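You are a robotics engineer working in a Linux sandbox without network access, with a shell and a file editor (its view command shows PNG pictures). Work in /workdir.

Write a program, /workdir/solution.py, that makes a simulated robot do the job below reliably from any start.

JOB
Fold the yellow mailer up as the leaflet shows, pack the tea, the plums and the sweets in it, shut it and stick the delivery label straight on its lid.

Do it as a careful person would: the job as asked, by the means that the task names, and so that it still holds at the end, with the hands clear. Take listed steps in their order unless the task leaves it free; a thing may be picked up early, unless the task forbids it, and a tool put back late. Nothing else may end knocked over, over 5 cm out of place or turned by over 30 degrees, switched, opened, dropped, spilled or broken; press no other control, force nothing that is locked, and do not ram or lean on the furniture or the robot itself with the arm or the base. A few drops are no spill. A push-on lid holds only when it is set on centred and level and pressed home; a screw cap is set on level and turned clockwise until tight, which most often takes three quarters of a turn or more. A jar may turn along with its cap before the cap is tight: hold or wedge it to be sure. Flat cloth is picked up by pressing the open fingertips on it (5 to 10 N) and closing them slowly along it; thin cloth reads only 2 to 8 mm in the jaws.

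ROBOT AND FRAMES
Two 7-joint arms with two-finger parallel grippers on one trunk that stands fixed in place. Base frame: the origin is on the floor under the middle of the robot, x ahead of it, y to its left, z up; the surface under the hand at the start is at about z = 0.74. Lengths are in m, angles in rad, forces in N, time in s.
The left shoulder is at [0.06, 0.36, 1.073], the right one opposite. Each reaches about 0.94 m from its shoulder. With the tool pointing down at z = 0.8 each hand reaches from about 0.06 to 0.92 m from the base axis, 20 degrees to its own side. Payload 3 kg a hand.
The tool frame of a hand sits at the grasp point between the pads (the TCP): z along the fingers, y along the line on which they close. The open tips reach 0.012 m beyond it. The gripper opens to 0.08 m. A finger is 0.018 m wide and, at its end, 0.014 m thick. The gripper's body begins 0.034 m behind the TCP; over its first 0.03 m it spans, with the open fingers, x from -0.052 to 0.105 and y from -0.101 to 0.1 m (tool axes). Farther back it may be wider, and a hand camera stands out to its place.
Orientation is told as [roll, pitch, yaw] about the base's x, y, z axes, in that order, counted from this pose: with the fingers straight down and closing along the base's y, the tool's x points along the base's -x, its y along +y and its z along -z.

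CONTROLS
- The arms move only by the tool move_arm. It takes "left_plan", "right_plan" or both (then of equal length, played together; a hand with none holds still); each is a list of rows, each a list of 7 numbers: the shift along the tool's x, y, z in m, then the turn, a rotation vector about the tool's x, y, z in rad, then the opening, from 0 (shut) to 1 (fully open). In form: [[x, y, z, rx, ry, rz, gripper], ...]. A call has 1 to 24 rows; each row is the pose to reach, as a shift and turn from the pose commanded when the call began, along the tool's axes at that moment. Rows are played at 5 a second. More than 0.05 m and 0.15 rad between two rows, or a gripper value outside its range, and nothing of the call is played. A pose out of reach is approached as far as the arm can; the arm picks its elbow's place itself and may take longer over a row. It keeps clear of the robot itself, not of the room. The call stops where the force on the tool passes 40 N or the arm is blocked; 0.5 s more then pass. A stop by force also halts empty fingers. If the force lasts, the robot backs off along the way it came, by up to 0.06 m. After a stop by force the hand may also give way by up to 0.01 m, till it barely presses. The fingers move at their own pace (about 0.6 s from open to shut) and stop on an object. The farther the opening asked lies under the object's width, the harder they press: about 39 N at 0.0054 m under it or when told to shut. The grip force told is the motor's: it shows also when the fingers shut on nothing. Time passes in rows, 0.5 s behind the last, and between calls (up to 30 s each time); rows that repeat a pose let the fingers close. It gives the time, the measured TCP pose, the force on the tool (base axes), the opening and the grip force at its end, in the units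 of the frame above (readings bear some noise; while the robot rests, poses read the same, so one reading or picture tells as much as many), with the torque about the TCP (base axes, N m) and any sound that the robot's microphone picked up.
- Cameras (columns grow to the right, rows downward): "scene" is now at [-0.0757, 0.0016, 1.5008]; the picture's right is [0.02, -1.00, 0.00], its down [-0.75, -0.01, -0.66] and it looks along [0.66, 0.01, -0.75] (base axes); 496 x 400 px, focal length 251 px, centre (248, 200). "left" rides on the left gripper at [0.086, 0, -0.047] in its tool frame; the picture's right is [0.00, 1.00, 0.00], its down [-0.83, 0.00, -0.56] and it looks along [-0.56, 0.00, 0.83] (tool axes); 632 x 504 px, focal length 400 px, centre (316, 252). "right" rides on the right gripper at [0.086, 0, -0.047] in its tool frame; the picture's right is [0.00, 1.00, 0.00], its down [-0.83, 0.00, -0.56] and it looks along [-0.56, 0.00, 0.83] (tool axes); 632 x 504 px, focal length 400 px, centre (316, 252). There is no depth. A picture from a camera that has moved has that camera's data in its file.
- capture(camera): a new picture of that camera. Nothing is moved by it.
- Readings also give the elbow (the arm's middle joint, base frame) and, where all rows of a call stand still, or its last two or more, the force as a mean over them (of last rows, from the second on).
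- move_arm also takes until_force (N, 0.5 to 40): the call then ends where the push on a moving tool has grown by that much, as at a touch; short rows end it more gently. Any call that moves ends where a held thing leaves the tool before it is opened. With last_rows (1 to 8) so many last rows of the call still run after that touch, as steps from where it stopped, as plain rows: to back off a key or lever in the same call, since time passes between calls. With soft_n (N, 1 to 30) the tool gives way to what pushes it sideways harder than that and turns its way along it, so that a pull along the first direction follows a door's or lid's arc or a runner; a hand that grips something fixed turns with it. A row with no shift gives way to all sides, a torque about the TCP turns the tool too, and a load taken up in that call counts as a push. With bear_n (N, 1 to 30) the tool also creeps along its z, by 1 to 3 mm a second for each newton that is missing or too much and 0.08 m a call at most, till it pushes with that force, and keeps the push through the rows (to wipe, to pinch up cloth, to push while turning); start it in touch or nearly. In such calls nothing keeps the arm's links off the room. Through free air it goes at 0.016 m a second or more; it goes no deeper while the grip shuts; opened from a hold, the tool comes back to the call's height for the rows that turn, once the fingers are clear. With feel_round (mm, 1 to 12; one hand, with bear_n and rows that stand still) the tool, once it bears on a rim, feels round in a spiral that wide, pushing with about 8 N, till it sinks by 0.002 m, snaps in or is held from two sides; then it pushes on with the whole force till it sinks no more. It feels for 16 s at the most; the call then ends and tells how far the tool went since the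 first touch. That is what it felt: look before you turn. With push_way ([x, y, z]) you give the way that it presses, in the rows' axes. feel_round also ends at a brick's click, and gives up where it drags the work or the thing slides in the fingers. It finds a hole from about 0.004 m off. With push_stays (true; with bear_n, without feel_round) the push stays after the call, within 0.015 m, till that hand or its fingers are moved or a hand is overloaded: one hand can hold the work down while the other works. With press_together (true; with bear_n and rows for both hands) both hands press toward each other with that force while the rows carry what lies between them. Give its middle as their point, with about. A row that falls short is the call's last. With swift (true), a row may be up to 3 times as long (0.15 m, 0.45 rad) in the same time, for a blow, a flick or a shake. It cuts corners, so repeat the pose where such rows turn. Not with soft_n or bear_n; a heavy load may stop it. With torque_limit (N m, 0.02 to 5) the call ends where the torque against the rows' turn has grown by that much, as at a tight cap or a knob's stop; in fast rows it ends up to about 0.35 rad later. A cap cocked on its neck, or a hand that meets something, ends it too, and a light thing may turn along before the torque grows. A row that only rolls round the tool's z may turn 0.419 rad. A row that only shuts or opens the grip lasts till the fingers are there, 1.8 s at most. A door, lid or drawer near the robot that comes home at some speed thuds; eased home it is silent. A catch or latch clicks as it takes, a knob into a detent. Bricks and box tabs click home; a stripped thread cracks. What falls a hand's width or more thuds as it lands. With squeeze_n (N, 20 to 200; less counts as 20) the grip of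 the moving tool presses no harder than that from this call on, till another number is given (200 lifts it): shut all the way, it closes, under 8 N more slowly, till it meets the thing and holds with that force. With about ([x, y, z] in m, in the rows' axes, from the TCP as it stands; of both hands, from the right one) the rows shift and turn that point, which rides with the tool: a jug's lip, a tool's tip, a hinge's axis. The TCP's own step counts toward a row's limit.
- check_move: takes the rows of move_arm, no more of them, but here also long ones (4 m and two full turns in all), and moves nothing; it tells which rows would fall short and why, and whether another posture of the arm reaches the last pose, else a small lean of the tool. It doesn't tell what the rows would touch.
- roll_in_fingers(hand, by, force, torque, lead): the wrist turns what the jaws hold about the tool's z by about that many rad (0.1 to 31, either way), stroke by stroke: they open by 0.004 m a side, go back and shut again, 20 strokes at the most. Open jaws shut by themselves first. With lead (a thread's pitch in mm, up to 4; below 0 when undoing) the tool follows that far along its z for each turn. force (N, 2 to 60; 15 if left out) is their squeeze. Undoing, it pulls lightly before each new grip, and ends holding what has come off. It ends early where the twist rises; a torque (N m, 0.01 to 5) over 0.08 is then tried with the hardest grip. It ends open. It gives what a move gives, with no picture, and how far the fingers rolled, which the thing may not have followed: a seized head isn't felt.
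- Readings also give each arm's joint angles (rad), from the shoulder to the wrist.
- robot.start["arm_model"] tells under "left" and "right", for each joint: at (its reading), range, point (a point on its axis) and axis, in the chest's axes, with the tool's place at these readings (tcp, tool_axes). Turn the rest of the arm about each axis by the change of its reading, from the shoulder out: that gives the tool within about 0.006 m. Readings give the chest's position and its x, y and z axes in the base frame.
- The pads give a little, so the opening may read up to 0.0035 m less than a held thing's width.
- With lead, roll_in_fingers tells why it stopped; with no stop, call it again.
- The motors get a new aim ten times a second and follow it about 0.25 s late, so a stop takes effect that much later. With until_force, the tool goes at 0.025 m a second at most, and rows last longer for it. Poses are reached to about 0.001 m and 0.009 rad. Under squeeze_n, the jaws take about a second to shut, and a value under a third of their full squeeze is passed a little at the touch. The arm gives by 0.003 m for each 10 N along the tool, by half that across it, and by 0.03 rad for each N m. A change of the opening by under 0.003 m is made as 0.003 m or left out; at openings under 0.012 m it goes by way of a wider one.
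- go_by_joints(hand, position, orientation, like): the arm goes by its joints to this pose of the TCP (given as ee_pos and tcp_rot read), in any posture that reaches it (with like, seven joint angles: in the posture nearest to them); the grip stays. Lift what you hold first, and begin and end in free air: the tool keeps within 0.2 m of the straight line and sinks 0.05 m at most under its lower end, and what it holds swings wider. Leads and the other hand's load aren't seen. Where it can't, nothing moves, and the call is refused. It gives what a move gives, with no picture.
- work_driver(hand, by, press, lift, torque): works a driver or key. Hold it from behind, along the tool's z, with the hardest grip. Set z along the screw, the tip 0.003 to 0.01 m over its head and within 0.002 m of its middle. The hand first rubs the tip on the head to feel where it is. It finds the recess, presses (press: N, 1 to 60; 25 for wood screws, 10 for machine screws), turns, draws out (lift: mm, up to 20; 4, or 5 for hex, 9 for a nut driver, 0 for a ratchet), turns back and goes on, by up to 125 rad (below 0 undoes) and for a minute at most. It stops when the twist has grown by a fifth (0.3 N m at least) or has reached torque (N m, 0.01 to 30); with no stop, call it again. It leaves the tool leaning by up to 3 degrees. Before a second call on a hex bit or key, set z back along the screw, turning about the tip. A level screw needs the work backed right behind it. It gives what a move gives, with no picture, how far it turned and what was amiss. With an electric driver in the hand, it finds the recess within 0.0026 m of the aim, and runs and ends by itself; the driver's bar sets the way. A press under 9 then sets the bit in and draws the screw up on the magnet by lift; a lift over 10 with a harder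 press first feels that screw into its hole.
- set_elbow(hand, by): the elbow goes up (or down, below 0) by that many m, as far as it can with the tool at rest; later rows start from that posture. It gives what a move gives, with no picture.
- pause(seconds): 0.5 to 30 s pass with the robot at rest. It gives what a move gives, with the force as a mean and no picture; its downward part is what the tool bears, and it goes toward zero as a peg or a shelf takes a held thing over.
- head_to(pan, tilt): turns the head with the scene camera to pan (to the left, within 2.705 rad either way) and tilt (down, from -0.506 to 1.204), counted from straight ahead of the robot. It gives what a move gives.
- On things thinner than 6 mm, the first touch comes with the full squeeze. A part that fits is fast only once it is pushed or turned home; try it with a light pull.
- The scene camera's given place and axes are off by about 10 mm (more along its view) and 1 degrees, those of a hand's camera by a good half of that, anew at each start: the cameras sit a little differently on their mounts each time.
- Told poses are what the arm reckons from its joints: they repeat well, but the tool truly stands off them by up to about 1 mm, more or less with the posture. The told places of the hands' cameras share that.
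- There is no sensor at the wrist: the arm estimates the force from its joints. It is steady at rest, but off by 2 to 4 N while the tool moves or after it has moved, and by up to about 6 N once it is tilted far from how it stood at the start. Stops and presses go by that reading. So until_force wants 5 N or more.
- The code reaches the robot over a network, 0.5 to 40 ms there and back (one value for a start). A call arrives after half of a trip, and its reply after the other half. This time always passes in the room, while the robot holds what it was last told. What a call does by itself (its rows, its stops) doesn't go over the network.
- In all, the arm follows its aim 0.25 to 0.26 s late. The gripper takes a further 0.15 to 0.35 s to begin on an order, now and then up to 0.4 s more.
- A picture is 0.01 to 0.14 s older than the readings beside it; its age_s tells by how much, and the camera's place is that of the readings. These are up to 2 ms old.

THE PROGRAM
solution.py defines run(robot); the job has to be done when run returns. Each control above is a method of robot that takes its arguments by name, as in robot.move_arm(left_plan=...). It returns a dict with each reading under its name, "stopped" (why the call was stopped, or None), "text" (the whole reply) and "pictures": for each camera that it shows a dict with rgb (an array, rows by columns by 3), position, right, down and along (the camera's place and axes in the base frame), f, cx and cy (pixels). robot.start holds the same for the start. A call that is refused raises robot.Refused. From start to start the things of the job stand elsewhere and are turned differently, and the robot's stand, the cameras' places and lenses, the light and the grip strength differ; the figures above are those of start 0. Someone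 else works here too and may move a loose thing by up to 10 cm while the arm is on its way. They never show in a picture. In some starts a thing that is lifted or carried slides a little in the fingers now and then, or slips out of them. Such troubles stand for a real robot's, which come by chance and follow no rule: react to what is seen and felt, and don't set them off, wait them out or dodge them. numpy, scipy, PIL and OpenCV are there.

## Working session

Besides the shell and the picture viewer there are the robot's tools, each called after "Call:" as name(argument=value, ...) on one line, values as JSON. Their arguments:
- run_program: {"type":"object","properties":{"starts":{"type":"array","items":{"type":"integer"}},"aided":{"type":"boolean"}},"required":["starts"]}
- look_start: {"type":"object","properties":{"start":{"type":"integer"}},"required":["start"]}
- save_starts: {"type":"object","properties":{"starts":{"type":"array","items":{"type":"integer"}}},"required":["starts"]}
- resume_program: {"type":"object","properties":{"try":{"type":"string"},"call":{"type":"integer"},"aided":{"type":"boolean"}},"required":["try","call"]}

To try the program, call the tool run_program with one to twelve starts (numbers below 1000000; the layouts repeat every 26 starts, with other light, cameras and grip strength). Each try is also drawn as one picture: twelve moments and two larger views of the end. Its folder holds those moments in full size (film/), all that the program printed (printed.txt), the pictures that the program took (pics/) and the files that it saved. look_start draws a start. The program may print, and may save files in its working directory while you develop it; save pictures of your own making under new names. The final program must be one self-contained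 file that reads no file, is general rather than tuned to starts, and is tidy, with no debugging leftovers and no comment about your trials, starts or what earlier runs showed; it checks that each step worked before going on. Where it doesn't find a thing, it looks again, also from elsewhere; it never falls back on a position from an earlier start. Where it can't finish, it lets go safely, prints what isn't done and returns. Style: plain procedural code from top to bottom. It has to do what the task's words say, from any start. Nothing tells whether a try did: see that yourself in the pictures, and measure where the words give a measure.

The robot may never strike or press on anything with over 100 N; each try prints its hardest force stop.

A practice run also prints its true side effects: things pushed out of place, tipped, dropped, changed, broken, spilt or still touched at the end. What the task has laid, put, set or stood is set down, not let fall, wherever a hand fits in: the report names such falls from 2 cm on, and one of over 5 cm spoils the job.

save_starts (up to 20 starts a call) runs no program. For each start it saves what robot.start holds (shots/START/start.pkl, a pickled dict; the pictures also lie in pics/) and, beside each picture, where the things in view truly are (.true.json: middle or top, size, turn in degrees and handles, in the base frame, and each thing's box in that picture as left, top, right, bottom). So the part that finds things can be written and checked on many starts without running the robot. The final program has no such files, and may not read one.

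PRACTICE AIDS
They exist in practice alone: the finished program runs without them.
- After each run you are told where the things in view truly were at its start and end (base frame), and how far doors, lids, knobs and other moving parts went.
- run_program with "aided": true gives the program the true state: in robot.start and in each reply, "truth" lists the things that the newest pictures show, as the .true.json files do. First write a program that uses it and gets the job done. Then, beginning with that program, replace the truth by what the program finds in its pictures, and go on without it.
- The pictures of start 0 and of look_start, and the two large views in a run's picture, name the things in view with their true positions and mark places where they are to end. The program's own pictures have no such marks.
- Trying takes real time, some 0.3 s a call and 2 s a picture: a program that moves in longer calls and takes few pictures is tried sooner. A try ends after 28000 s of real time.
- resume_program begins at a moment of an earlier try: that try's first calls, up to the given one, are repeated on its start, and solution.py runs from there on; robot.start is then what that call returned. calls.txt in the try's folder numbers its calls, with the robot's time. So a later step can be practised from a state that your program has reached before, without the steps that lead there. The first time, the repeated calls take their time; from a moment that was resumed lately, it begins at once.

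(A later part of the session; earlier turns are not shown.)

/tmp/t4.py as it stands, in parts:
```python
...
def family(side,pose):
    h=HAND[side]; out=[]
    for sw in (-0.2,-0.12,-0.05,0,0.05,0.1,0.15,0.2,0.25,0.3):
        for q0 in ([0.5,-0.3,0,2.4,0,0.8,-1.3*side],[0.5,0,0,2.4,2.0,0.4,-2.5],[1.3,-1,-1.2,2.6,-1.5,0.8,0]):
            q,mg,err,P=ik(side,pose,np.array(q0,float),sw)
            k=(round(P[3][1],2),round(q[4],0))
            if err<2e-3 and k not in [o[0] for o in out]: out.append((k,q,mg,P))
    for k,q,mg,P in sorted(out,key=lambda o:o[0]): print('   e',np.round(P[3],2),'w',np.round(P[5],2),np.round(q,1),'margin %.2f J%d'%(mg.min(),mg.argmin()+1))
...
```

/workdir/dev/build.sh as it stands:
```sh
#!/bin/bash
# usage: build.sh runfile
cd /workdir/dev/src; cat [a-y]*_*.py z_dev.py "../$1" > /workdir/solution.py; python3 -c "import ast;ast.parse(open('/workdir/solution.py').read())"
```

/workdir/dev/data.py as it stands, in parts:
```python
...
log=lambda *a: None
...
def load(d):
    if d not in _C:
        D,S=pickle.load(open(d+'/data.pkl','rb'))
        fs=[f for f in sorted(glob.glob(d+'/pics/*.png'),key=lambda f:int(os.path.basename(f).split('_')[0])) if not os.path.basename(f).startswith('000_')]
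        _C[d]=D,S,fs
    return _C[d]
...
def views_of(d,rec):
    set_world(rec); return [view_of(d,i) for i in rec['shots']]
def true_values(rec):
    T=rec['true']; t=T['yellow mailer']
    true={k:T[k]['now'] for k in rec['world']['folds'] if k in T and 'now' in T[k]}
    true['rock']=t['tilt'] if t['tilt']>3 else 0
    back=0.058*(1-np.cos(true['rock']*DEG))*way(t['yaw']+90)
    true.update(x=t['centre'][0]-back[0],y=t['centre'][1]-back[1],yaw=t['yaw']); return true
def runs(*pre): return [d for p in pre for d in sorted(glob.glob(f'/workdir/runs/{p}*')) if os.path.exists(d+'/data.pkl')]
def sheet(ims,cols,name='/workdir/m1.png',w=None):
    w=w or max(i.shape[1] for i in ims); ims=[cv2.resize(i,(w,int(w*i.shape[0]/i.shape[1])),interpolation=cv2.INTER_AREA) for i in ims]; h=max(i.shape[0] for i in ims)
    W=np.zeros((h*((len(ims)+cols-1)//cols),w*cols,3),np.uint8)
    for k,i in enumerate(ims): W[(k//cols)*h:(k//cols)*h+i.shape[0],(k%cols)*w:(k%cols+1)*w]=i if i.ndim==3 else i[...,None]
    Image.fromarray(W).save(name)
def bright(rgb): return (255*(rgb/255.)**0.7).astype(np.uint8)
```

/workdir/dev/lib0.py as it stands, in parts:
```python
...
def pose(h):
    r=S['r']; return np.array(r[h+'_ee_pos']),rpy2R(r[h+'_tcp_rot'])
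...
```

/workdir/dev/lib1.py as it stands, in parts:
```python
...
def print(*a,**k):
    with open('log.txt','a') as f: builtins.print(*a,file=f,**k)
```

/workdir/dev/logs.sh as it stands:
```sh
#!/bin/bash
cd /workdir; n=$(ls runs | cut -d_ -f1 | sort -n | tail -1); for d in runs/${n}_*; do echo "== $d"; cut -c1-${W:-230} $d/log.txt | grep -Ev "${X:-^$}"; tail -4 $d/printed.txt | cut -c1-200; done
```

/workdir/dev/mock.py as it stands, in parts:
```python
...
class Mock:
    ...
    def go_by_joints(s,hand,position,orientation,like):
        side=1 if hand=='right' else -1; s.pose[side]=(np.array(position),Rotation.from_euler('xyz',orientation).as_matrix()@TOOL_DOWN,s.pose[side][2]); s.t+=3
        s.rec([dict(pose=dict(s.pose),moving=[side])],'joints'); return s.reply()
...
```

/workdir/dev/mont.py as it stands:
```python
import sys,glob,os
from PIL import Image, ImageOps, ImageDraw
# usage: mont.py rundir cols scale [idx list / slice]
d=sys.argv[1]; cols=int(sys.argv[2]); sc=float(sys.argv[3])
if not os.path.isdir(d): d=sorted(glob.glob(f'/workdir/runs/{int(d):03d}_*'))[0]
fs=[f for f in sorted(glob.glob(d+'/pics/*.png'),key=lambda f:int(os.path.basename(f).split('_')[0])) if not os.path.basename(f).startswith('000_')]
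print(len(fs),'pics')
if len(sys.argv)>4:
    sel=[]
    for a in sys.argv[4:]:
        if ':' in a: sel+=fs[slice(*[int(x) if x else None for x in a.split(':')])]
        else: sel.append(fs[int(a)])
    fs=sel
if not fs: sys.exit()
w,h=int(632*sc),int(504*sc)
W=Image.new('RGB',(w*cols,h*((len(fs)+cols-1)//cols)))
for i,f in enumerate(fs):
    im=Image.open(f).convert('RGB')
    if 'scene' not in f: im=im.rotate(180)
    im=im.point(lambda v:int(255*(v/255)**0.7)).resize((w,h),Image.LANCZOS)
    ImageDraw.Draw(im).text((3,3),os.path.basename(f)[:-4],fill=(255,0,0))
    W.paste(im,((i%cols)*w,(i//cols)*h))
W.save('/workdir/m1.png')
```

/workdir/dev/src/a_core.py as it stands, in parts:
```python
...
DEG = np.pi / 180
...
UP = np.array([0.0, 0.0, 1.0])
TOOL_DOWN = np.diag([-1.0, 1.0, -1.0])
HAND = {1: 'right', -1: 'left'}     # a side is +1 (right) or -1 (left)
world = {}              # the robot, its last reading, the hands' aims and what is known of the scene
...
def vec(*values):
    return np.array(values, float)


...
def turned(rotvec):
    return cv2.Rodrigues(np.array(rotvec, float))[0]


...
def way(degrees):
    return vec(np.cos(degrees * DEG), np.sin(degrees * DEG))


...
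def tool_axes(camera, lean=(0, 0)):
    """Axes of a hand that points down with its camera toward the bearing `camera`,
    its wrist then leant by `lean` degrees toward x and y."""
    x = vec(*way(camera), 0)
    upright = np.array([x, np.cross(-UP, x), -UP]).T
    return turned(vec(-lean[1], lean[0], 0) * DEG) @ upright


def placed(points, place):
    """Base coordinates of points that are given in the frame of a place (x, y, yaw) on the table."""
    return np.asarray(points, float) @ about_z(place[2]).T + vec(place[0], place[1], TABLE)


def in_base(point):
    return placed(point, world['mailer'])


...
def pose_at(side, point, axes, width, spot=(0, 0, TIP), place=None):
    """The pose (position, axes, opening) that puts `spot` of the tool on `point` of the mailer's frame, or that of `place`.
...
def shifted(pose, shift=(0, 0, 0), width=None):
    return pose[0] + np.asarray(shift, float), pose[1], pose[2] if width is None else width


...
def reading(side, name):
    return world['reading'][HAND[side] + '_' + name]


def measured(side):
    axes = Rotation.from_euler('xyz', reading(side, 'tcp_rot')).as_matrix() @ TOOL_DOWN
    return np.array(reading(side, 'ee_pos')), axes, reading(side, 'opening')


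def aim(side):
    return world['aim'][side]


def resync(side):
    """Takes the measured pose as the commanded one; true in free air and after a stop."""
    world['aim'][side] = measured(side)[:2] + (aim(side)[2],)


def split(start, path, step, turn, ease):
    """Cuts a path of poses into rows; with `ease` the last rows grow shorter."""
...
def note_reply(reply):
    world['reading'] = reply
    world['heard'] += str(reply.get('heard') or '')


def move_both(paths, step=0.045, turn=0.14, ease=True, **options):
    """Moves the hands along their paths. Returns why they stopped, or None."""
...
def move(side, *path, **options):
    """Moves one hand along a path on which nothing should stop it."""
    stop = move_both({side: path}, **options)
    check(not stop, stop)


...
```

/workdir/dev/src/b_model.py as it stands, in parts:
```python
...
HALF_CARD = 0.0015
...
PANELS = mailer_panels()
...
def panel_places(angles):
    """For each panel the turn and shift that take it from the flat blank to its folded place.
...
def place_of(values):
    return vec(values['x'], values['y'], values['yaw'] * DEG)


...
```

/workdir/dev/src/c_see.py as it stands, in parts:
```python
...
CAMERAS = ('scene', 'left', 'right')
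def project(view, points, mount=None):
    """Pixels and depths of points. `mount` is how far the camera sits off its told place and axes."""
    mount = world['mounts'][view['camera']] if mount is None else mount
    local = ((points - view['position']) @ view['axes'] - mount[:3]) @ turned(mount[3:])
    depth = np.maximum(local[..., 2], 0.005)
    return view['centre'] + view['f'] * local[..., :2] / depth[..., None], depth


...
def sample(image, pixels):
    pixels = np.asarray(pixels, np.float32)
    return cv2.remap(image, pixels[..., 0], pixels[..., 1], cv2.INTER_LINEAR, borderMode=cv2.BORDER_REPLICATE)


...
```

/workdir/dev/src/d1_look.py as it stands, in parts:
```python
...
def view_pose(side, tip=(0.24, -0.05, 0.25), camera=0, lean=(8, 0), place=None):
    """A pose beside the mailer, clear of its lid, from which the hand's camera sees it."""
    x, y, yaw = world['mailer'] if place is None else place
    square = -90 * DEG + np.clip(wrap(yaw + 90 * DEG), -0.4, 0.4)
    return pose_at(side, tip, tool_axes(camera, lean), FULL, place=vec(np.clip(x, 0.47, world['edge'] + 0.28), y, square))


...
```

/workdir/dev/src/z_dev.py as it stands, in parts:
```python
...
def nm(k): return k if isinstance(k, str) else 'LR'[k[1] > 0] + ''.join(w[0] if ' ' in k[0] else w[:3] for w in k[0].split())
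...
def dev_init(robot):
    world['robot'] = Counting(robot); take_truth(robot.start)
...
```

View /workdir/m1.png

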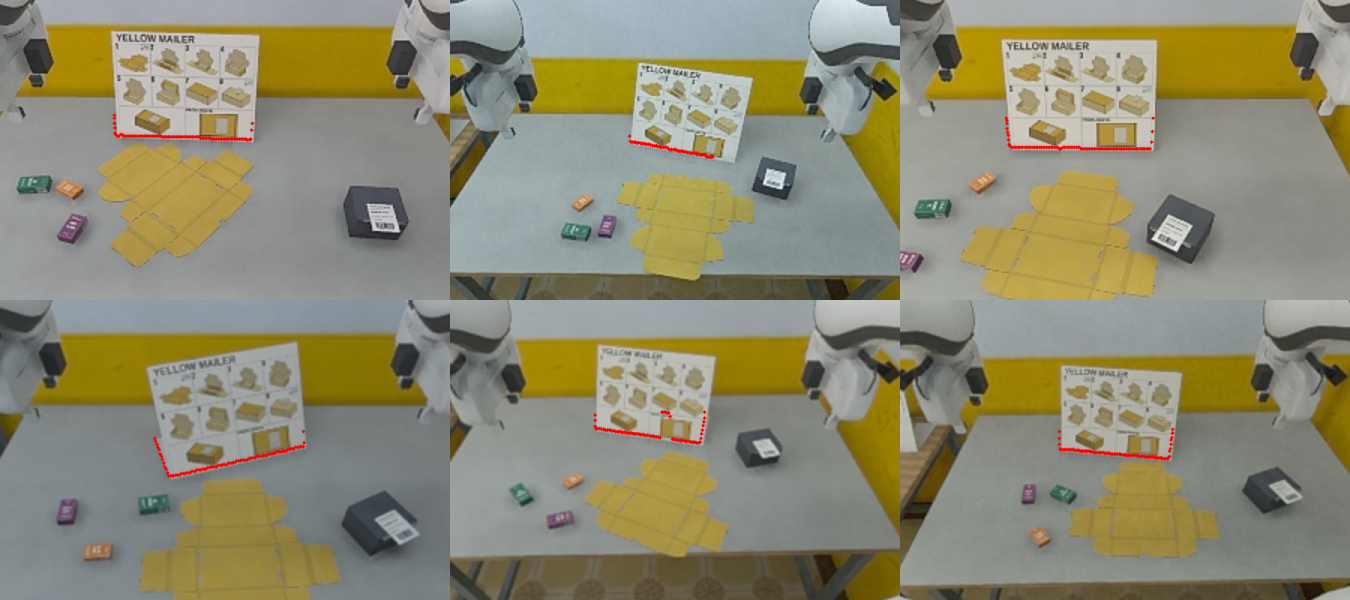

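```bash
cd /workdir
cat > dev/r5.py <<'EOF'
def run(robot):
    world.update(robot=robot, reading=robot.start, heard='', doing=dict.fromkeys(HAND, 'moving'), edge=0.28, cartons={},
                 mounts={camera: np.zeros(6) for camera in CAMERAS}, folds=dict.fromkeys([*PANELS, 'rock'], 0.0))
    world['aim'] = {side: measured(side) for side in HAND}
    dev_init(robot)
    global TABLE
    TABLE = 0.76
    def J(tag, side):
        log(f"t{world['reading']['t']:.0f} {tag:10s} {HAND[side][0]}", np.round(reading(side, 'joint angles'), 1), 'e', np.round(reading(side, 'elbow'), 2))
    def go(side, pose, like):
        o = Rotation.from_matrix(pose[1] @ TOOL_DOWN).as_euler('xyz')
        note_reply(world['robot'].go_by_joints(hand=HAND[side], position=pose[0].tolist(), orientation=o.tolist(), like=like)); resync(side)
    UPL, OUT = [0, 0, 0, 2.4, 0, 0.6, -1.5], [1.8, -1.1, -1.7, 2.6, -1.5, 0.9, -0.3]
    v = int(os.getcwd().split('start')[-1]) if 'start' in os.getcwd() else 0
    for side, W in [(-1, (0.494, 0.121)), (-1, (0.54, 0.0)), (1, (0.494, -0.121))]:
        world['mailer'] = vec(*W, -90 * DEG)
        angle = 72
        axes = turned(vec(90 - angle, 0, 0) * DEG) @ tool_axes(0, (15, 0))
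        grip = vec(0.06, -0.058, HALF_CARD) + 0.036 * vec(0, -way(angle)[0], way(angle)[1])
        hover = [pose_at(side, grip - axes[:, 2] * b, axes, 0.06) for b in (0.08, 0.035, 0)]
        for mode in ('out', 'up', 'direct'):
            log('==', side, W, mode)
            try:
                go(-side, view_pose(-side), UPL)
                go(side, view_pose(side), OUT if mode != 'up' else UPL); J('park', side)
                if mode == 'direct':
                    go(side, hover[0], OUT); J('hover', side)
                elif side > 0:
                    for r in split(aim(side), [hover[0]], 0.045, 0.14, False):
                        move(side, r); J('row', side)
                else:
                    move(side, hover[0]); J('hover', side)
                move(side, hover[1]); J('near', side)
                move(side, hover[2], step=0.01); J('grip', side)
                move(side, shifted(hover[2], UP * 0.015), hover[2], step=0.002); J('tipped', side)
                move(-side, pose_at(-side, (0.17, -0.015, 0.07), tool_axes(-90, (10, 0)), 0)); J('other', -side)
                def gripped(outer, inner, width=0.0):
                    x, z = vec(0.098, HALF_CARD) + 0.061 * way(outer) + 0.007 * way(outer + 10) + 0.033 * way(inner)
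                    return pose_at(-side, (x, -0.015, z), tool_axes(-90, (90 - inner, 0)), width)
                move(-side, gripped(12, 108), gripped(45, 110), gripped(76, 114)); J('other up', -side); J('holder', side)
            except (Failed, robot.Refused) as e:
                log('   failed', e)
            for s in (-side, side):
                resync(s); move_both({s: [shifted(aim(s), vec(0.02, -0.08 * s, 0.08))]}); resync(s)
EOF
dev/build.sh r5.py
```

```text
(no output)
```

Call:
run_program(starts=[7], aided=true)

```text
start 7: the program ran to its end; ended at 189 s after 88 calls; force stops 0; side effects: none; picture: runs/070_start7/film.png
truly, at the start (base frame, m): yellow mailer middle [0.483, -0.07, 0.741], turned -92.0 degrees; tea middle [0.6, 0.191, 0.752], turned 150.0 degrees; yellow mailer inside top [0.487, -0.07, 0.743], turned -92.0 degrees; plums middle [0.604, 0.305, 0.751], turned 93.0 degrees; sweets middle [0.434, 0.243, 0.749], turned 127.0 degrees; delivery label middle [0.54, -0.504, 0.815], turned -68.0 degrees; yellow mailer right lid wing middle [0.654, -0.186, 0.741], turned to 0.0 degrees (shut 90.0, open 0.0); yellow mailer right back ear middle [0.565, -0.193, 0.741], turned to 0.0 degrees (shut 90.0, open 0.0); yellow mailer lid middle [0.657, -0.076, 0.741], turned to -0.0 degrees (shut 90.0, open 0.0); yellow mailer back wall middle [0.571, -0.073, 0.741], turned to -0.0 degrees (shut 90.0, open 0.0); yellow mailer right outer wall middle [0.478, -0.199, 0.741], turned to -0.0 degrees (shut 90.0, open 0.0); yellow mailer tuck flap middle [0.74, -0.08, 0.741], turned to -0.0 degrees (shut 90.0, open 0.0); yellow mailer right inner wall middle [0.475, -0.266, 0.741], turned to 0.0 degrees (shut 90.0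, open 0.0); yellow mailer left inner wall middle [0.491, 0.126, 0.741], turned to 0.0 degrees (shut 90.0, open 0.0); yellow mailer left lid wing middle [0.662, 0.033, 0.741], turned to 0.0 degrees (shut 90.0, open 0.0); yellow mailer left wall top middle [0.489, 0.093, 0.741], turned to 0.0 degrees (shut 90.0, open 0.0)
truly, at the end (base frame, m): yellow mailer middle [0.483, -0.07, 0.741], turned -92.0 degrees; tea middle [0.6, 0.191, 0.752], turned 150.0 degrees; yellow mailer inside top [0.487, -0.07, 0.743], turned -92.0 degrees; plums middle [0.604, 0.305, 0.751], turned 93.0 degrees; sweets middle [0.434, 0.243, 0.749], turned 127.0 degrees; delivery label middle [0.54, -0.504, 0.815], turned -68.0 degrees; label feeder middle [0.58, -0.488, 0.777], turned -68.0 degrees; yellow mailer left inner wall middle [0.491, 0.126, 0.741], turned to 0.0 degrees (shut 90.0, open 0.0); yellow mailer left wall top middle [0.489, 0.093, 0.741], turned to 0.0 degrees (shut 90.0, open 0.0); yellow mailer left outer wall middle [0.488, 0.059, 0.741], turned to -0.0 degrees (shut 90.0, open 0.0); yellow mailer left front ear middle [0.401, 0.054, 0.741], turned to -0.0 degrees (shut 90.0, open 0.0); yellow mailer right inner wall middle [0.475, -0.266, 0.741], turned to 0.0 degrees (shut 90.0, open 0.0); yellow mailer left back ear middle [0.574, 0.047, 0.741], turned to 0.0 degrees (shut 90.0, open 0.0); yellow mailer right wall top middle [0.477, -0.232, 0.741], turned to 0.0 degrees (shut 90.0, open 0.0); yellow mailer right outer wall middle [0.478, -0.199, 0.741], turned to -0.0 degrees (shut 90.0, open 0.0); yellow mailer left lid wing middle [0.662, 0.033, 0.741], turned to 0.0 degrees (shut 90.0, open 0.0)
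truly, parts that move: yellow mailer right lid wing turns from 90 (shut) to 0 (open) degrees: 0 at the start, 0 to 0 on the way, 0 at the end; yellow mailer right back ear turns from 90 (shut) to 0 (open) degrees: 0 at the start, 0 to 0 on the way, 0 at the end; yellow mailer lid turns from 90 (shut) to 0 (open) degrees: -0 at the start, -0 to -0 on the way, -0 at the end; yellow mailer back wall turns from 90 (shut) to 0 (open) degrees: -0 at the start, -0 to -0 on the way, -0 at the end; yellow mailer right outer wall turns from 90 (shut) to 0 (open) degrees: -0 at the start, -0 to -0 on the way, -0 at the end; yellow mailer tuck flap turns from 90 (shut) to 0 (open) degrees: -0 at the start, -0 to -0 on the way, -0 at the end; yellow mailer right inner wall turns from 90 (shut) to 0 (open) degrees: 0 at the start, 0 to 0 on the way, 0 at the end; yellow mailer left inner wall turns from 90 (shut) to 0 (open) degrees: 0 at the start, 0 to 0 on the way, 0 at the end
```

```bash
cd /workdir && W=150 dev/logs.sh
```

```text
== runs/070_start7
== -1 (0.494, 0.121) out
t6 park       l [ 1.4 -1.4 -1.2  2.6 -1.1  1.6 -0.8] e [0.07 0.68 1.15]
t10 hover      l [ 0.7 -0.1 -0.   2.8  1.6  0.  -2.5] e [0.1  0.33 1.4 ]
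t11 near       l [ 0.7  0.1 -0.   2.6  2.1  0.  -3.1] e [0.16 0.29 1.38]
t12 grip       l [ 0.7  0.3 -0.1  2.5  2.3  0.1 -3.3] e [0.19 0.26 1.36]
t16 tipped     l [ 0.7  0.3 -0.1  2.5  2.3  0.1 -3.3] e [0.19 0.26 1.36]
t19 other      r [0.4 0.3 0.3 2.4 0.2 0.4 0.4] e [ 0.21 -0.28  1.35]
   TEXT 8 right hand out of reach, approached as far as the arm can: row 6 (row 6: the arm would meet the other arm; short by 0.016 m and 0.035 rad)
   failed the right hand fell short
== -1 (0.494, 0.121) up
t30 park       l [-0.  -0.4 -0.   2.7  0.2  0.9 -1.7] e [0.   0.36 1.39]
t32 hover      l [ 0.9 -0.1 -0.2  2.8  1.6 -0.  -2.6] e [0.11 0.33 1.39]
t33 near       l [ 0.9  0.1 -0.3  2.6  2.1  0.1 -3. ] e [0.15 0.28 1.38]
t34 grip       l [ 0.9  0.3 -0.3  2.6  2.2  0.1 -3.2] e [0.18 0.25 1.36]
t38 tipped     l [ 0.9  0.3 -0.3  2.6  2.2  0.1 -3.2] e [0.18 0.25 1.36]
t41 other      r [0.4 0.3 0.3 2.4 0.2 0.4 0.4] e [ 0.21 -0.28  1.35]
   TEXT 18 right hand out of reach, approached as far as the arm can: row 6 (row 6: the arm would meet the other arm; short by 0.021 m and 0.035 rad)
   failed the right hand fell short
== -1 (0.494, 0.121) direct
t54 park       l [ 1.3 -1.4 -1.2  2.6 -1.1  1.6 -0.8] e [0.07 0.68 1.15]
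   REFUSED 23 go_by_joints it found no way there; nothing moved
   failed it found no way there; nothing moved
== -1 (0.54, 0.0) out
t59 park       l [ 1.7 -1.2 -1.3  2.4 -1.   1.3 -0.6] e [0.17 0.63 1.22]
t61 hover      l [ 2.1 -1.1 -1.7  2.6 -1.8  0.8  0.1] e [0.28 0.56 1.21]
t62 near       l [ 2.2 -1.1 -1.8  2.5 -1.9  0.8  0.1] e [0.3  0.54 1.19]
t63 grip       l [ 2.3 -1.2 -1.9  2.4 -1.9  0.8  0.1] e [0.32 0.53 1.17]
t67 tipped     l [ 2.3 -1.2 -1.9  2.4 -1.9  0.8  0.1] e [0.32 0.53 1.17]
t70 other      r [0.2 0.3 0.1 2.4 0.3 0.4 0.1] e [ 0.22 -0.31  1.36]
t72 other up   r [ 0.7  0.4 -0.1  2.1 -0.4  0.9  0.9] e [ 0.21 -0.24  1.33]
t72 holder     l [ 2.3 -1.2 -1.9  2.4 -1.9  0.8  0.1] e [0.32 0.53 1.17]
== -1 (0.54, 0.0) up
t82 park       l [ 0.2 -0.3  0.   2.5  0.2  0.9 -1.5] e [0.06 0.36 1.4 ]
t84 hover      l [ 0.4  0.1  0.4  2.7  0.7 -0.1 -1.6] e [0.16 0.29 1.38]
t86 near       l [ 0.3  0.3  0.4  2.6  0.7 -0.2 -1.6] e [0.21 0.28 1.35]
t87 grip       l [ 0.3  0.4  0.4  2.5  0.6 -0.3 -1.6] e [0.24 0.26 1.33]
t90 tipped     l [ 0.3  0.4  0.4  2.5  0.6 -0.3 -1.6] e [0.24 0.26 1.32]
t94 other      r [0.3 0.3 0.1 2.4 0.3 0.4 0.1] e [ 0.22 -0.31  1.36]
t96 other up   r [ 0.8  0.4 -0.2  2.1 -0.3  0.9  0.8] e [ 0.21 -0.23  1.33]
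t96 holder     l [ 0.3  0.4  0.4  2.5  0.6 -0.3 -1.6] e [0.24 0.26 1.33]
== -1 (0.54, 0.0) direct
t106 park       l [ 1.8 -1.4 -1.3  2.4 -1.1  1.5 -0.5] e [0.2  0.64 1.17]
t108 hover      l [ 2.1 -1.2 -1.7  2.6 -1.8  1.   0. ] e [0.28 0.58 1.17]
t109 near       l [ 2.2 -1.3 -1.8  2.5 -1.9  0.9  0.1] e [0.3  0.56 1.15]
t111 grip       l [ 2.3 -1.3 -1.9  2.4 -2.   0.9  0.1] e [0.32 0.55 1.13]
t114 tipped     l [ 2.3 -1.3 -1.9  2.4 -2.   0.9  0.1] e [0.32 0.55 1.13]
t118 other      r [0.3 0.3 0.1 2.4 0.3 0.4 0.1] e [ 0.22 -0.31  1.36]
t120 other up   r [ 0.8  0.4 -0.2  2.1 -0.3  0.9  0.8] e [ 0.21 -0.23  1.33]
t120 holder     l [ 2.3 -1.3 -1.9  2.4 -2.   0.9  0.1] e [0.32 0.55 1.13]
== 1 (0.494, -0.121) out
t130 park       r [ 1.3 -1.4 -1.2  2.6 -1.1  1.6 -0.8] e [ 0.07 -0.68  1.15]
t131 row        r [ 1.3 -1.4 -1.2  2.7 -1.2  1.4 -0.7] e [ 0.07 -0.68  1.14]
t132 row        r [ 1.3 -1.4 -1.3  2.8 -1.3  1.3 -0.6] e [ 0.07 -0.68  1.15]
t133 row        r [ 1.4 -1.4 -1.4  2.8 -1.4  1.2 -0.5] e [ 0.08 -0.68  1.15]
t136 row        r [ 1.3 -0.5 -1.3  2.9 -1.1  0.3 -0.6] e [ 0.09 -0.51  1.36]
t137 row        r [ 1.3 -0.1 -1.2  2.9 -1.  -0.2 -0.5] e [ 0.13 -0.38  1.39]
t138 near       r [ 2.6 -0.2 -2.3  3.   0.1 -0.3 -1.3] e [ 0.2  -0.36  1.37]
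t140 grip       r [ 2.8 -0.4 -2.4  2.9  0.3 -0.4 -1.6] e [ 0.25 -0.36  1.34]
t144 tipped     r [ 2.8 -0.4 -2.3  2.9  0.4 -0.4 -1.7] e [ 0.25 -0.37  1.34]
t147 other      l [0.3 0.3 0.3 2.4 0.2 0.4 0.4] e [0.22 0.28 1.35]
t149 other up   l [ 0.8  0.5  0.   1.9 -0.3  1.1  1. ] e [0.21 0.2  1.31]
t149 holder     r [ 2.8 -0.4 -2.3  2.9  0.4 -0.4 -1.7] e [ 0.25 -0.37  1.34]
== 1 (0.494, -0.121) up
t159 park       r [-0.  -0.4 -0.   2.7  0.2  0.9 -1.7] e [ 0.   -0.36  1.39]
t160 row        r [ 0.  -0.4  0.   2.8  0.2  0.8 -1.7] e [-0.   -0.36  1.39]
t161 row        r [ 0.1 -0.4  0.   2.9  0.3  0.6 -1.7] e [ 0.   -0.36  1.39]
t162 row        r [ 0.2 -0.4  0.   2.9  0.5  0.4 -1.7] e [ 0.02 -0.36  1.4 ]
t163 row        r [ 0.4 -0.3  0.   3.   0.7  0.2 -1.8] e [ 0.06 -0.36  1.4 ]
t164 row        r [ 0.9 -0.1 -0.3  2.8  1.6  0.  -2.6] e [ 0.11 -0.33  1.39]
t165 near       r [ 0.9  0.1 -0.3  2.6  2.1  0.1 -3. ] e [ 0.15 -0.28  1.38]
t167 grip       r [ 0.9  0.3 -0.3  2.6  2.2  0.1 -3.2] e [ 0.18 -0.25  1.36]
t170 tipped     r [ 0.9  0.3 -0.3  2.6  2.2  0.1 -3.2] e [ 0.18 -0.25  1.36]
t174 other      l [0.4 0.3 0.3 2.4 0.2 0.4 0.4] e [0.22 0.28 1.35]
   TEXT 81 left hand out of reach, approached as far as the arm can: row 5 (row 5: the arm would meet the other arm; short by 0.005 m and 0.0 rad)
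   failed the left hand fell short
== 1 (0.494, -0.121) direct
t186 park       r [ 1.4 -1.4 -1.2  2.6 -1.1  1.6 -0.8] e [ 0.07 -0.68  1.15]
   REFUSED 86 go_by_joints it found no way there; nothing moved
   failed it found no way there; nothing moved
```

```bash
cd /workdir && cat > /tmp/t6.py <<'EOF'
exec(open('/workdir/dev/data.py').read())
def crop(v,size=0.2):
    c,dp=project(v,in_base((0,0.03,0.05))); r=int(size*v['f']/dp)
    im=cv2.getRectSubPix(bright(v['rgb']),(2*r,int(1.6*r)),tuple(c.tolist())); im=cv2.resize(im,(440,352),interpolation=cv2.INTER_CUBIC)
    return im if v['camera']=='scene' else im[::-1,::-1]
ims=[]
for d,calls in (('/workdir/runs/069_start12',None),):
    D,S,fs=load(d)
    for rec in D:
        if rec['kind']=='look' and any(p[0] in('front ear','wing','inner') for p in rec['panels']):
            print(rec['call'],rec['panels'],len(rec['shots']))
            vs=views_of(d,rec); ims+=[crop(v) for v in vs if v['camera']!='scene' or len(ims)%5==0]
sheet(ims[:9],3)
EOF
python3 /tmp/t6.py
```

```text
219 ('front', 'back', ('back ear', -1), ('front ear', -1)) 2
244 ('front', 'back', ('back ear', 1), ('front ear', 1)) 2
277 ('front', ('outer', 1), ('inner', 1)) 3
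345 ('front', ('outer', -1), ('inner', -1)) 2
447 ('lid', ('wing', 1)) 2
468 ('lid', ('wing', -1)) 2
```

View /workdir/m1.png

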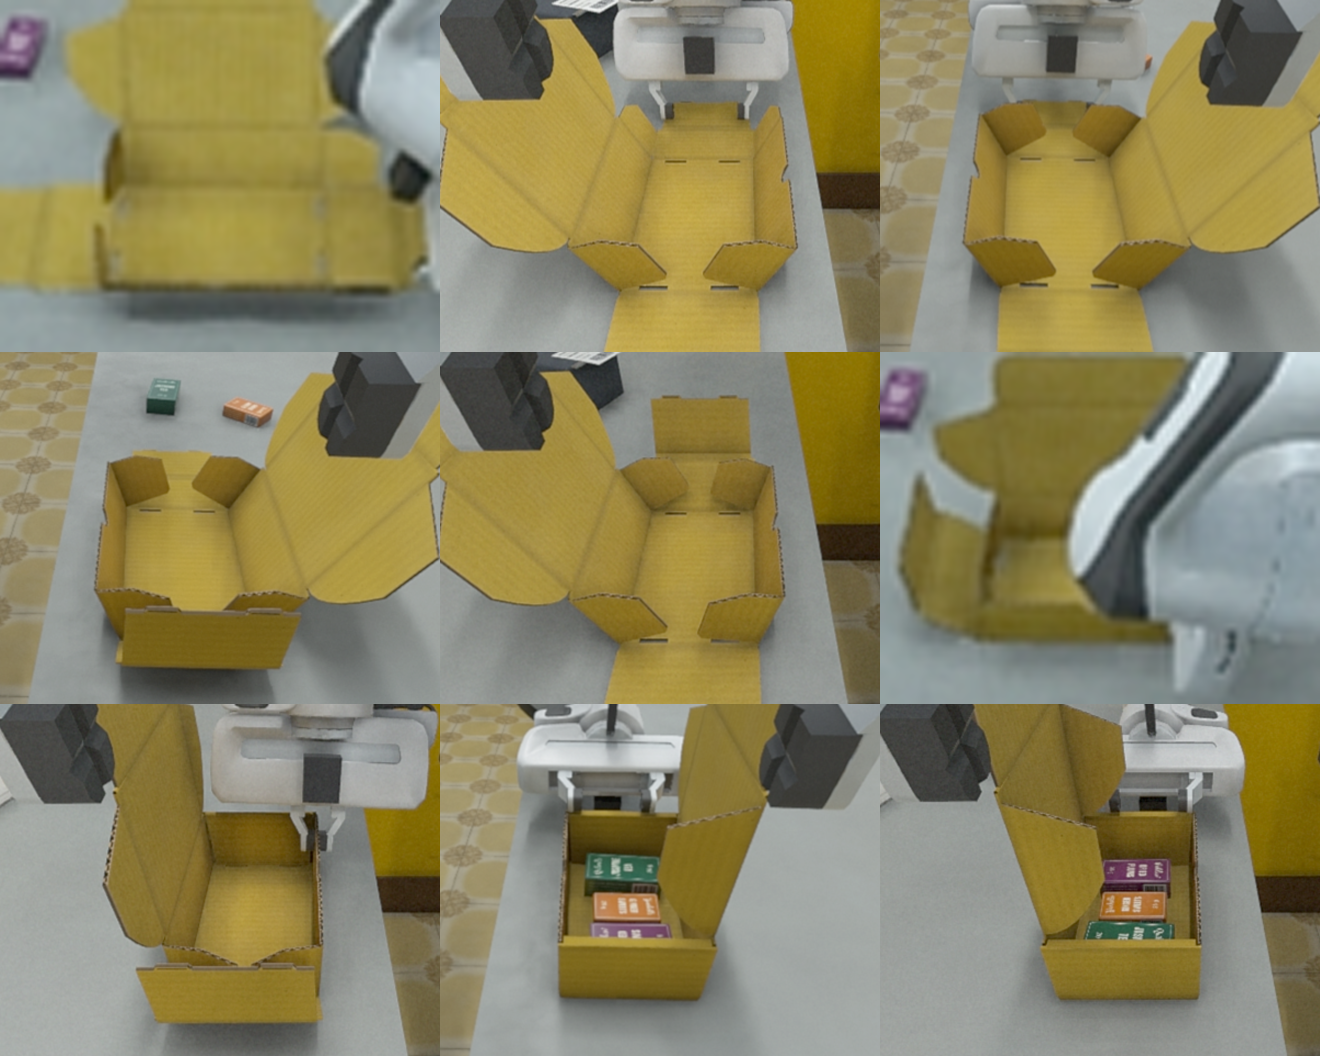

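```bash
cd /workdir && cat > /tmp/t7.py <<'EOF'
exec(open('/workdir/dev/data.py').read())
import matplotlib; matplotlib.use('Agg'); import matplotlib.pyplot as plt
def seam_map(view):
    light=np.log(view['value']+0.1)
    return cv2.GaussianBlur(np.minimum(cv2.morphologyEx(light,cv2.MORPH_GRADIENT,np.ones((3,3))),0.4),(0,0),1.5)*~view['hidden']
def seam_map2(view):
    light=np.log(view['value']+0.1)
    return cv2.GaussianBlur(np.minimum(cv2.morphologyEx(light,cv2.MORPH_BLACKHAT,np.ones((9,9))),0.5),(0,0),1.5)*~view['hidden']
def cut_edge(name):
    o=np.array(PANELS[name][3]); return np.array([(*(a+(b-a)*t),HALF_CARD) for a,b in zip(o,o[1:]) for t in np.arange(0,1,0.002/np.linalg.norm(b-a))])
fig,ax=plt.subplots(6,6,figsize=(15,11)); ax=ax.ravel(); k=0
for d in runs('069'):
    D,S,fs=load(d)
    for rec in D:
        if rec['kind']!='look': continue
        names=[p for p in rec['panels'] if p[0] in('front ear','back ear','wing','inner')]
        if not names or rec['call']>280 and names[0][0]=='inner': continue
        vs=[v for v in views_of(d,rec) if v['camera']!='scene']; true=true_values(rec)
        for name in names:
            if k>=36 or (name[0]=='back ear' and k%2): continue
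            A=np.arange(0,131,2)
            for f,c in((seam_map,'b'),(seam_map2,'g')):
                ms=[f(v) for v in vs]; sc=[]
                for a in A:
                    axes,shift=panel_places({**rec['values'],name:a})[name]; P=placed(cut_edge(name)@axes.T+shift,place_of(rec['values']))
                    sc.append(np.mean([sample(m,project(v,P)[0][None]).mean() for v,m in zip(vs,ms)]))
                ax[k].plot(A,sc,c)
            ax[k].axvline(true[name],c='r'); ax[k].set_title(f"{d[-2:]} {rec['call']} {nm(name)} n{len(vs)}",fontsize=9); k+=1
plt.tight_layout(); plt.savefig('/workdir/m1.png',dpi=85)
EOF
python3 /tmp/t7.py
```

```text
Traceback (most recent call last):
  File "/tmp/t7.py", line 2, in <module>
    import matplotlib; matplotlib.use('Agg'); import matplotlib.pyplot as plt
    ^^^^^^^^^^^^^^^^^
ModuleNotFoundError: No module named 'matplotlib'
```

View /workdir/m1.png

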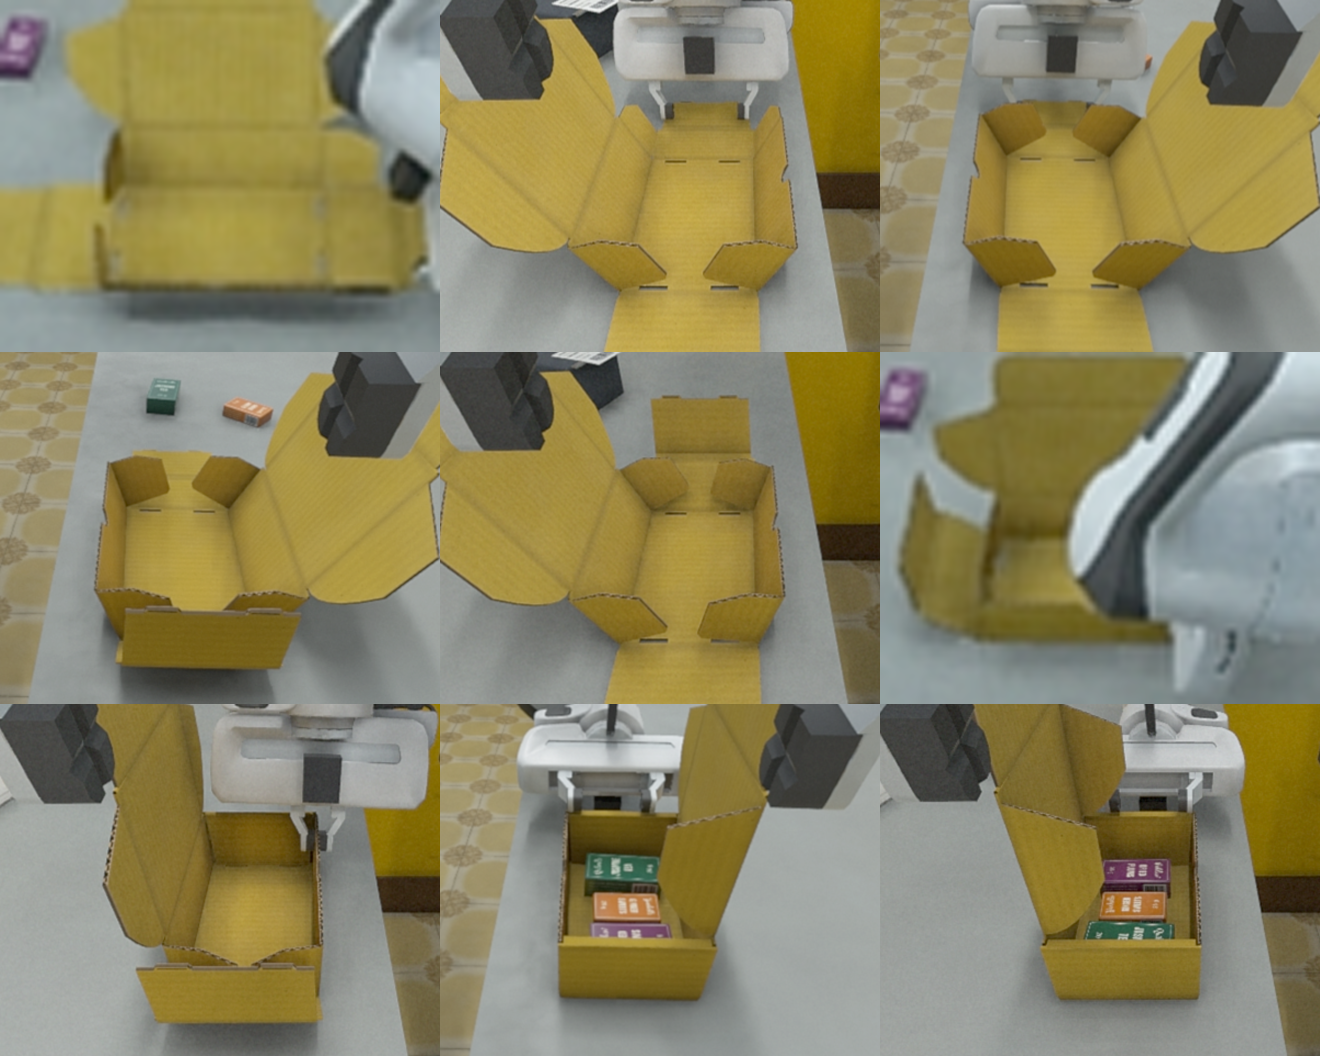

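```bash
cd /workdir && cat > /tmp/t7.py <<'EOF'
exec(open('/workdir/dev/data.py').read())
def seam_map(view):
    light=np.log(view['value']+0.1)
    return cv2.GaussianBlur(np.minimum(cv2.morphologyEx(light,cv2.MORPH_GRADIENT,np.ones((3,3))),0.4),(0,0),1.5)*~view['hidden']
def seam_map2(view):
    light=np.log(view['value']+0.1)
    return cv2.GaussianBlur(np.minimum(cv2.morphologyEx(light,cv2.MORPH_BLACKHAT,np.ones((9,9))),0.5),(0,0),1.5)*~view['hidden']
def cut_edge(name):
    o=np.array(PANELS[name][3]); return np.array([(*(a+(b-a)*t),HALF_CARD) for a,b in zip(o,o[1:]) for t in np.arange(0,1,0.002/np.linalg.norm(b-a))])
for d in runs('069'):
    D,S,fs=load(d)
    for rec in D:
        if rec['kind']!='look': continue
        names=[p for p in rec['panels'] if p[0] in('front ear','back ear','wing','inner')]
        if not names: continue
        vs=[v for v in views_of(d,rec) if v['camera']!='scene']; true=true_values(rec); out=''
        for name in names:
            A=np.arange(0,131,2); tr=true[name]+(true['top',name[1]]-rec['values']['top',name[1]] if name[0]=='inner' else 0)
            out+=f" | {nm(name)} {tr:.0f}:"
            for f,c in((seam_map,'b'),(seam_map2,'g')):
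                ms=[f(v) for v in vs]; sc=[]
                for a in A:
                    axes,shift=panel_places({**rec['values'],name:a})[name]; P=placed(cut_edge(name)@axes.T+shift,place_of(rec['values']))
                    sc.append(np.mean([sample(m,project(v,P)[0][None]).mean() for v,m in zip(vs,ms)]))
                sc=np.array(sc); b=A[sc.argmax()]; out+=f" {b-tr:+4.0f} ({sc.max()/sc[abs(A-b)>14].max():.2f})"
        print(d[-2:],rec['call'],len(vs),out)
EOF
python3 /tmp/t7.py
```

```text
t0 164 1  | Rbe 81:   +1 (1.96)   +1 (1.56) | Rfe 82:   +2 (2.16)   +0 (1.54)
t0 189 1  | Lbe 82:   +2 (1.60)   -0 (1.81) | Lfe 82:   +2 (2.11)   -6 (1.70)
t0 221 2  | Rinn 36:   +2 (1.05)  +70 (1.35)
t0 292 2  | Rinn 52:   +4 (1.15)  -22 (2.34)
12 219 1  | Lbe 82:   +2 (1.97)   +2 (2.02) | Lfe 82:   +2 (2.19)   +0 (1.57)
12 244 1  | Rbe 82:   +2 (2.02)  -10 (1.78) | Rfe 82:   +2 (2.19)   -6 (1.15)
12 277 2  | Rinn 48:  -32 (1.16)  +64 (1.19)
12 345 1  | Linn 47:  -31 (1.06)   +3 (1.93)
12 447 1  | Rwin 94:  -72 (1.19)  -72 (1.05)
12 468 1  | Lwin 94:   +0 (1.31)  -72 (1.05)
17 148 1  | Rbe 82:   +0 (1.86)   +0 (1.99) | Rfe 81:   +1 (2.94)   +1 (2.34)
17 173 1  | Lbe 83:   +1 (1.87)   +1 (1.58) | Lfe 82:   +2 (2.33)   +2 (2.06)
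17 206 2  | Rinn 49:   -3 (1.13)   -3 (1.11)
17 279 1  | Linn 46:   +2 (1.26)   +4 (1.59)
25 137 2  | Rfe 0:   +0 (2.00)   +0 (2.12) | Rbe 67:   +1 (1.90)   +1 (1.55)
25 160 2  | Rfe 0:   +0 (1.96)   +0 (2.15) | Rbe 69:   +1 (1.77)   +1 (1.50)
t5 113 1  | Lbe 81:   +1 (1.44)   +1 (1.98) | Lfe 82:   +2 (1.95)   -6 (1.55)
t5 138 1  | Rbe 82:   +2 (1.86)  -10 (1.74) | Rfe 81:   +3 (2.02)   -7 (1.52)
t5 171 2  | Rinn 49:  -33 (1.15)  +63 (1.16)
t5 239 1  | Linn 49:  -31 (1.30)   +5 (1.03)
t7 146 1  | Lbe 82:   +2 (1.51)  -10 (1.75) | Lfe 82:   +2 (1.83)   -6 (1.66)
t7 171 1  | Rbe 82:   +2 (2.06)   -8 (1.91) | Rfe 82:   +2 (2.43)   +0 (1.76)
t7 204 2  | Rinn 47:   +3 (1.08)  +65 (1.44)
t7 272 1  | Linn 50:  -32 (1.27)   +4 (1.07)
```

```bash
cd /workdir && tail -22 runs/069_start12/log.txt | cut -c1-200; python3 dev/mont.py runs/069_start12 4 0.55 -11:
```

```text
t884 c482 tucking (70, 110, 0.027): M[0,0,0]t0 lid=67 | l[0,0,4]w52.2 r[-1,1,24]w60.0 
t885 c483 on lid: M[0,0,0]t0 tuck=104 | l[1,4,3]w80.0 r[-1,1,25]w60.0 
t888 c484 92: M[0,0,0]t0 lid=90 tuck=90 | l[0,1,3]w79.8 r[0,2,24]w60.0 
t889 c485 off: M[0,0,0]t0 | l[1,1,0]w79.5 r[-1,1,24]w60.0 
t896 c488 home: M[0,0,0]t0 | l[1,0,1]w12.0 r[0,1,25]w60.0 
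t913 c498 LOOK3 fit1.00 at 0.465 0.038 -90 err[1.0,0.5,0.1] lid=91-2 || 
t913 c498 DONE shutting the lid
label [ 0.6472 -0.3424 -1.9512] (0.06248850375413895, 0.07848457992076874) [[56, 56]] 1.452563
posture 0 [-0.81 -0.22  0.87  2.52 -0.44  0.24 -0.7 ] every row is in reach
t925 c504 label lifted: M[0,0,0]t0 | r[-1,1,-2]w32.5 label[381. 182.  80.] y-22 t0 [0.815, 0.825] 
t931 c505 label pinched: M[0,0,0]t0 | r[-1,2,-1]w0.5 label[383. 187.  86.] y-22 t1 [0.815, 0.838] 
t936 c507 label peeled: M[0,0,0]t0 | r[0,1,-1]w0.5 label[388. 197. 230.] y-22 t58 [0.936, 1.003] 
posture 0 [-0.36 -0.2   1.14  2.39 -0.59  0.47 -0.27] every row is in reach
t940 c510 label over: M[0,0,0]t0 | r[0,1,-1]w0.5 label[ 20.  19. 116.] y0 t58 [0.822, 0.89] 
t946 c511 label down: M[0,0,0]t0 | r[0,2,0]w0.5 label[21.  8. 77.] y0 t14 [0.802, 0.831] 
t951 c513 label off: M[0,0,0]t0 | r[-1,0,-3]w12.5 label[ 27. -55.  88.] y-12 t39 [0.802, 0.853] 
t956 c518 LOOK3 fit0.96 at 0.465 0.038 -90 err[-37.3,-5.2,-10.8]  || 
t965 c521 label pressed: M[0,0,0]t0 | r[-1,0,2]w21.0 label[47. 15. 68.] y-90 t53 [0.777, 0.838] 
t972 c525 label pressed: M[0,0,0]t0 | r[-3,1,1]w21.0 label[60. 14. 63.] y-106 t3 [0.801, 0.806] 
t979 c529 label pressed: M[0,0,0]t0 tuck=88 | r[-2,1,2]w21.0 label[70. 45.  0.] y76 t180 [0.74, 0.741] 
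t987 c536 LOOK3 fit0.96 at 0.465 0.038 -90 err[-41.6,-9.2,-12.2]  || 
t987 c536 DONE sticking the label on
109 pics
```

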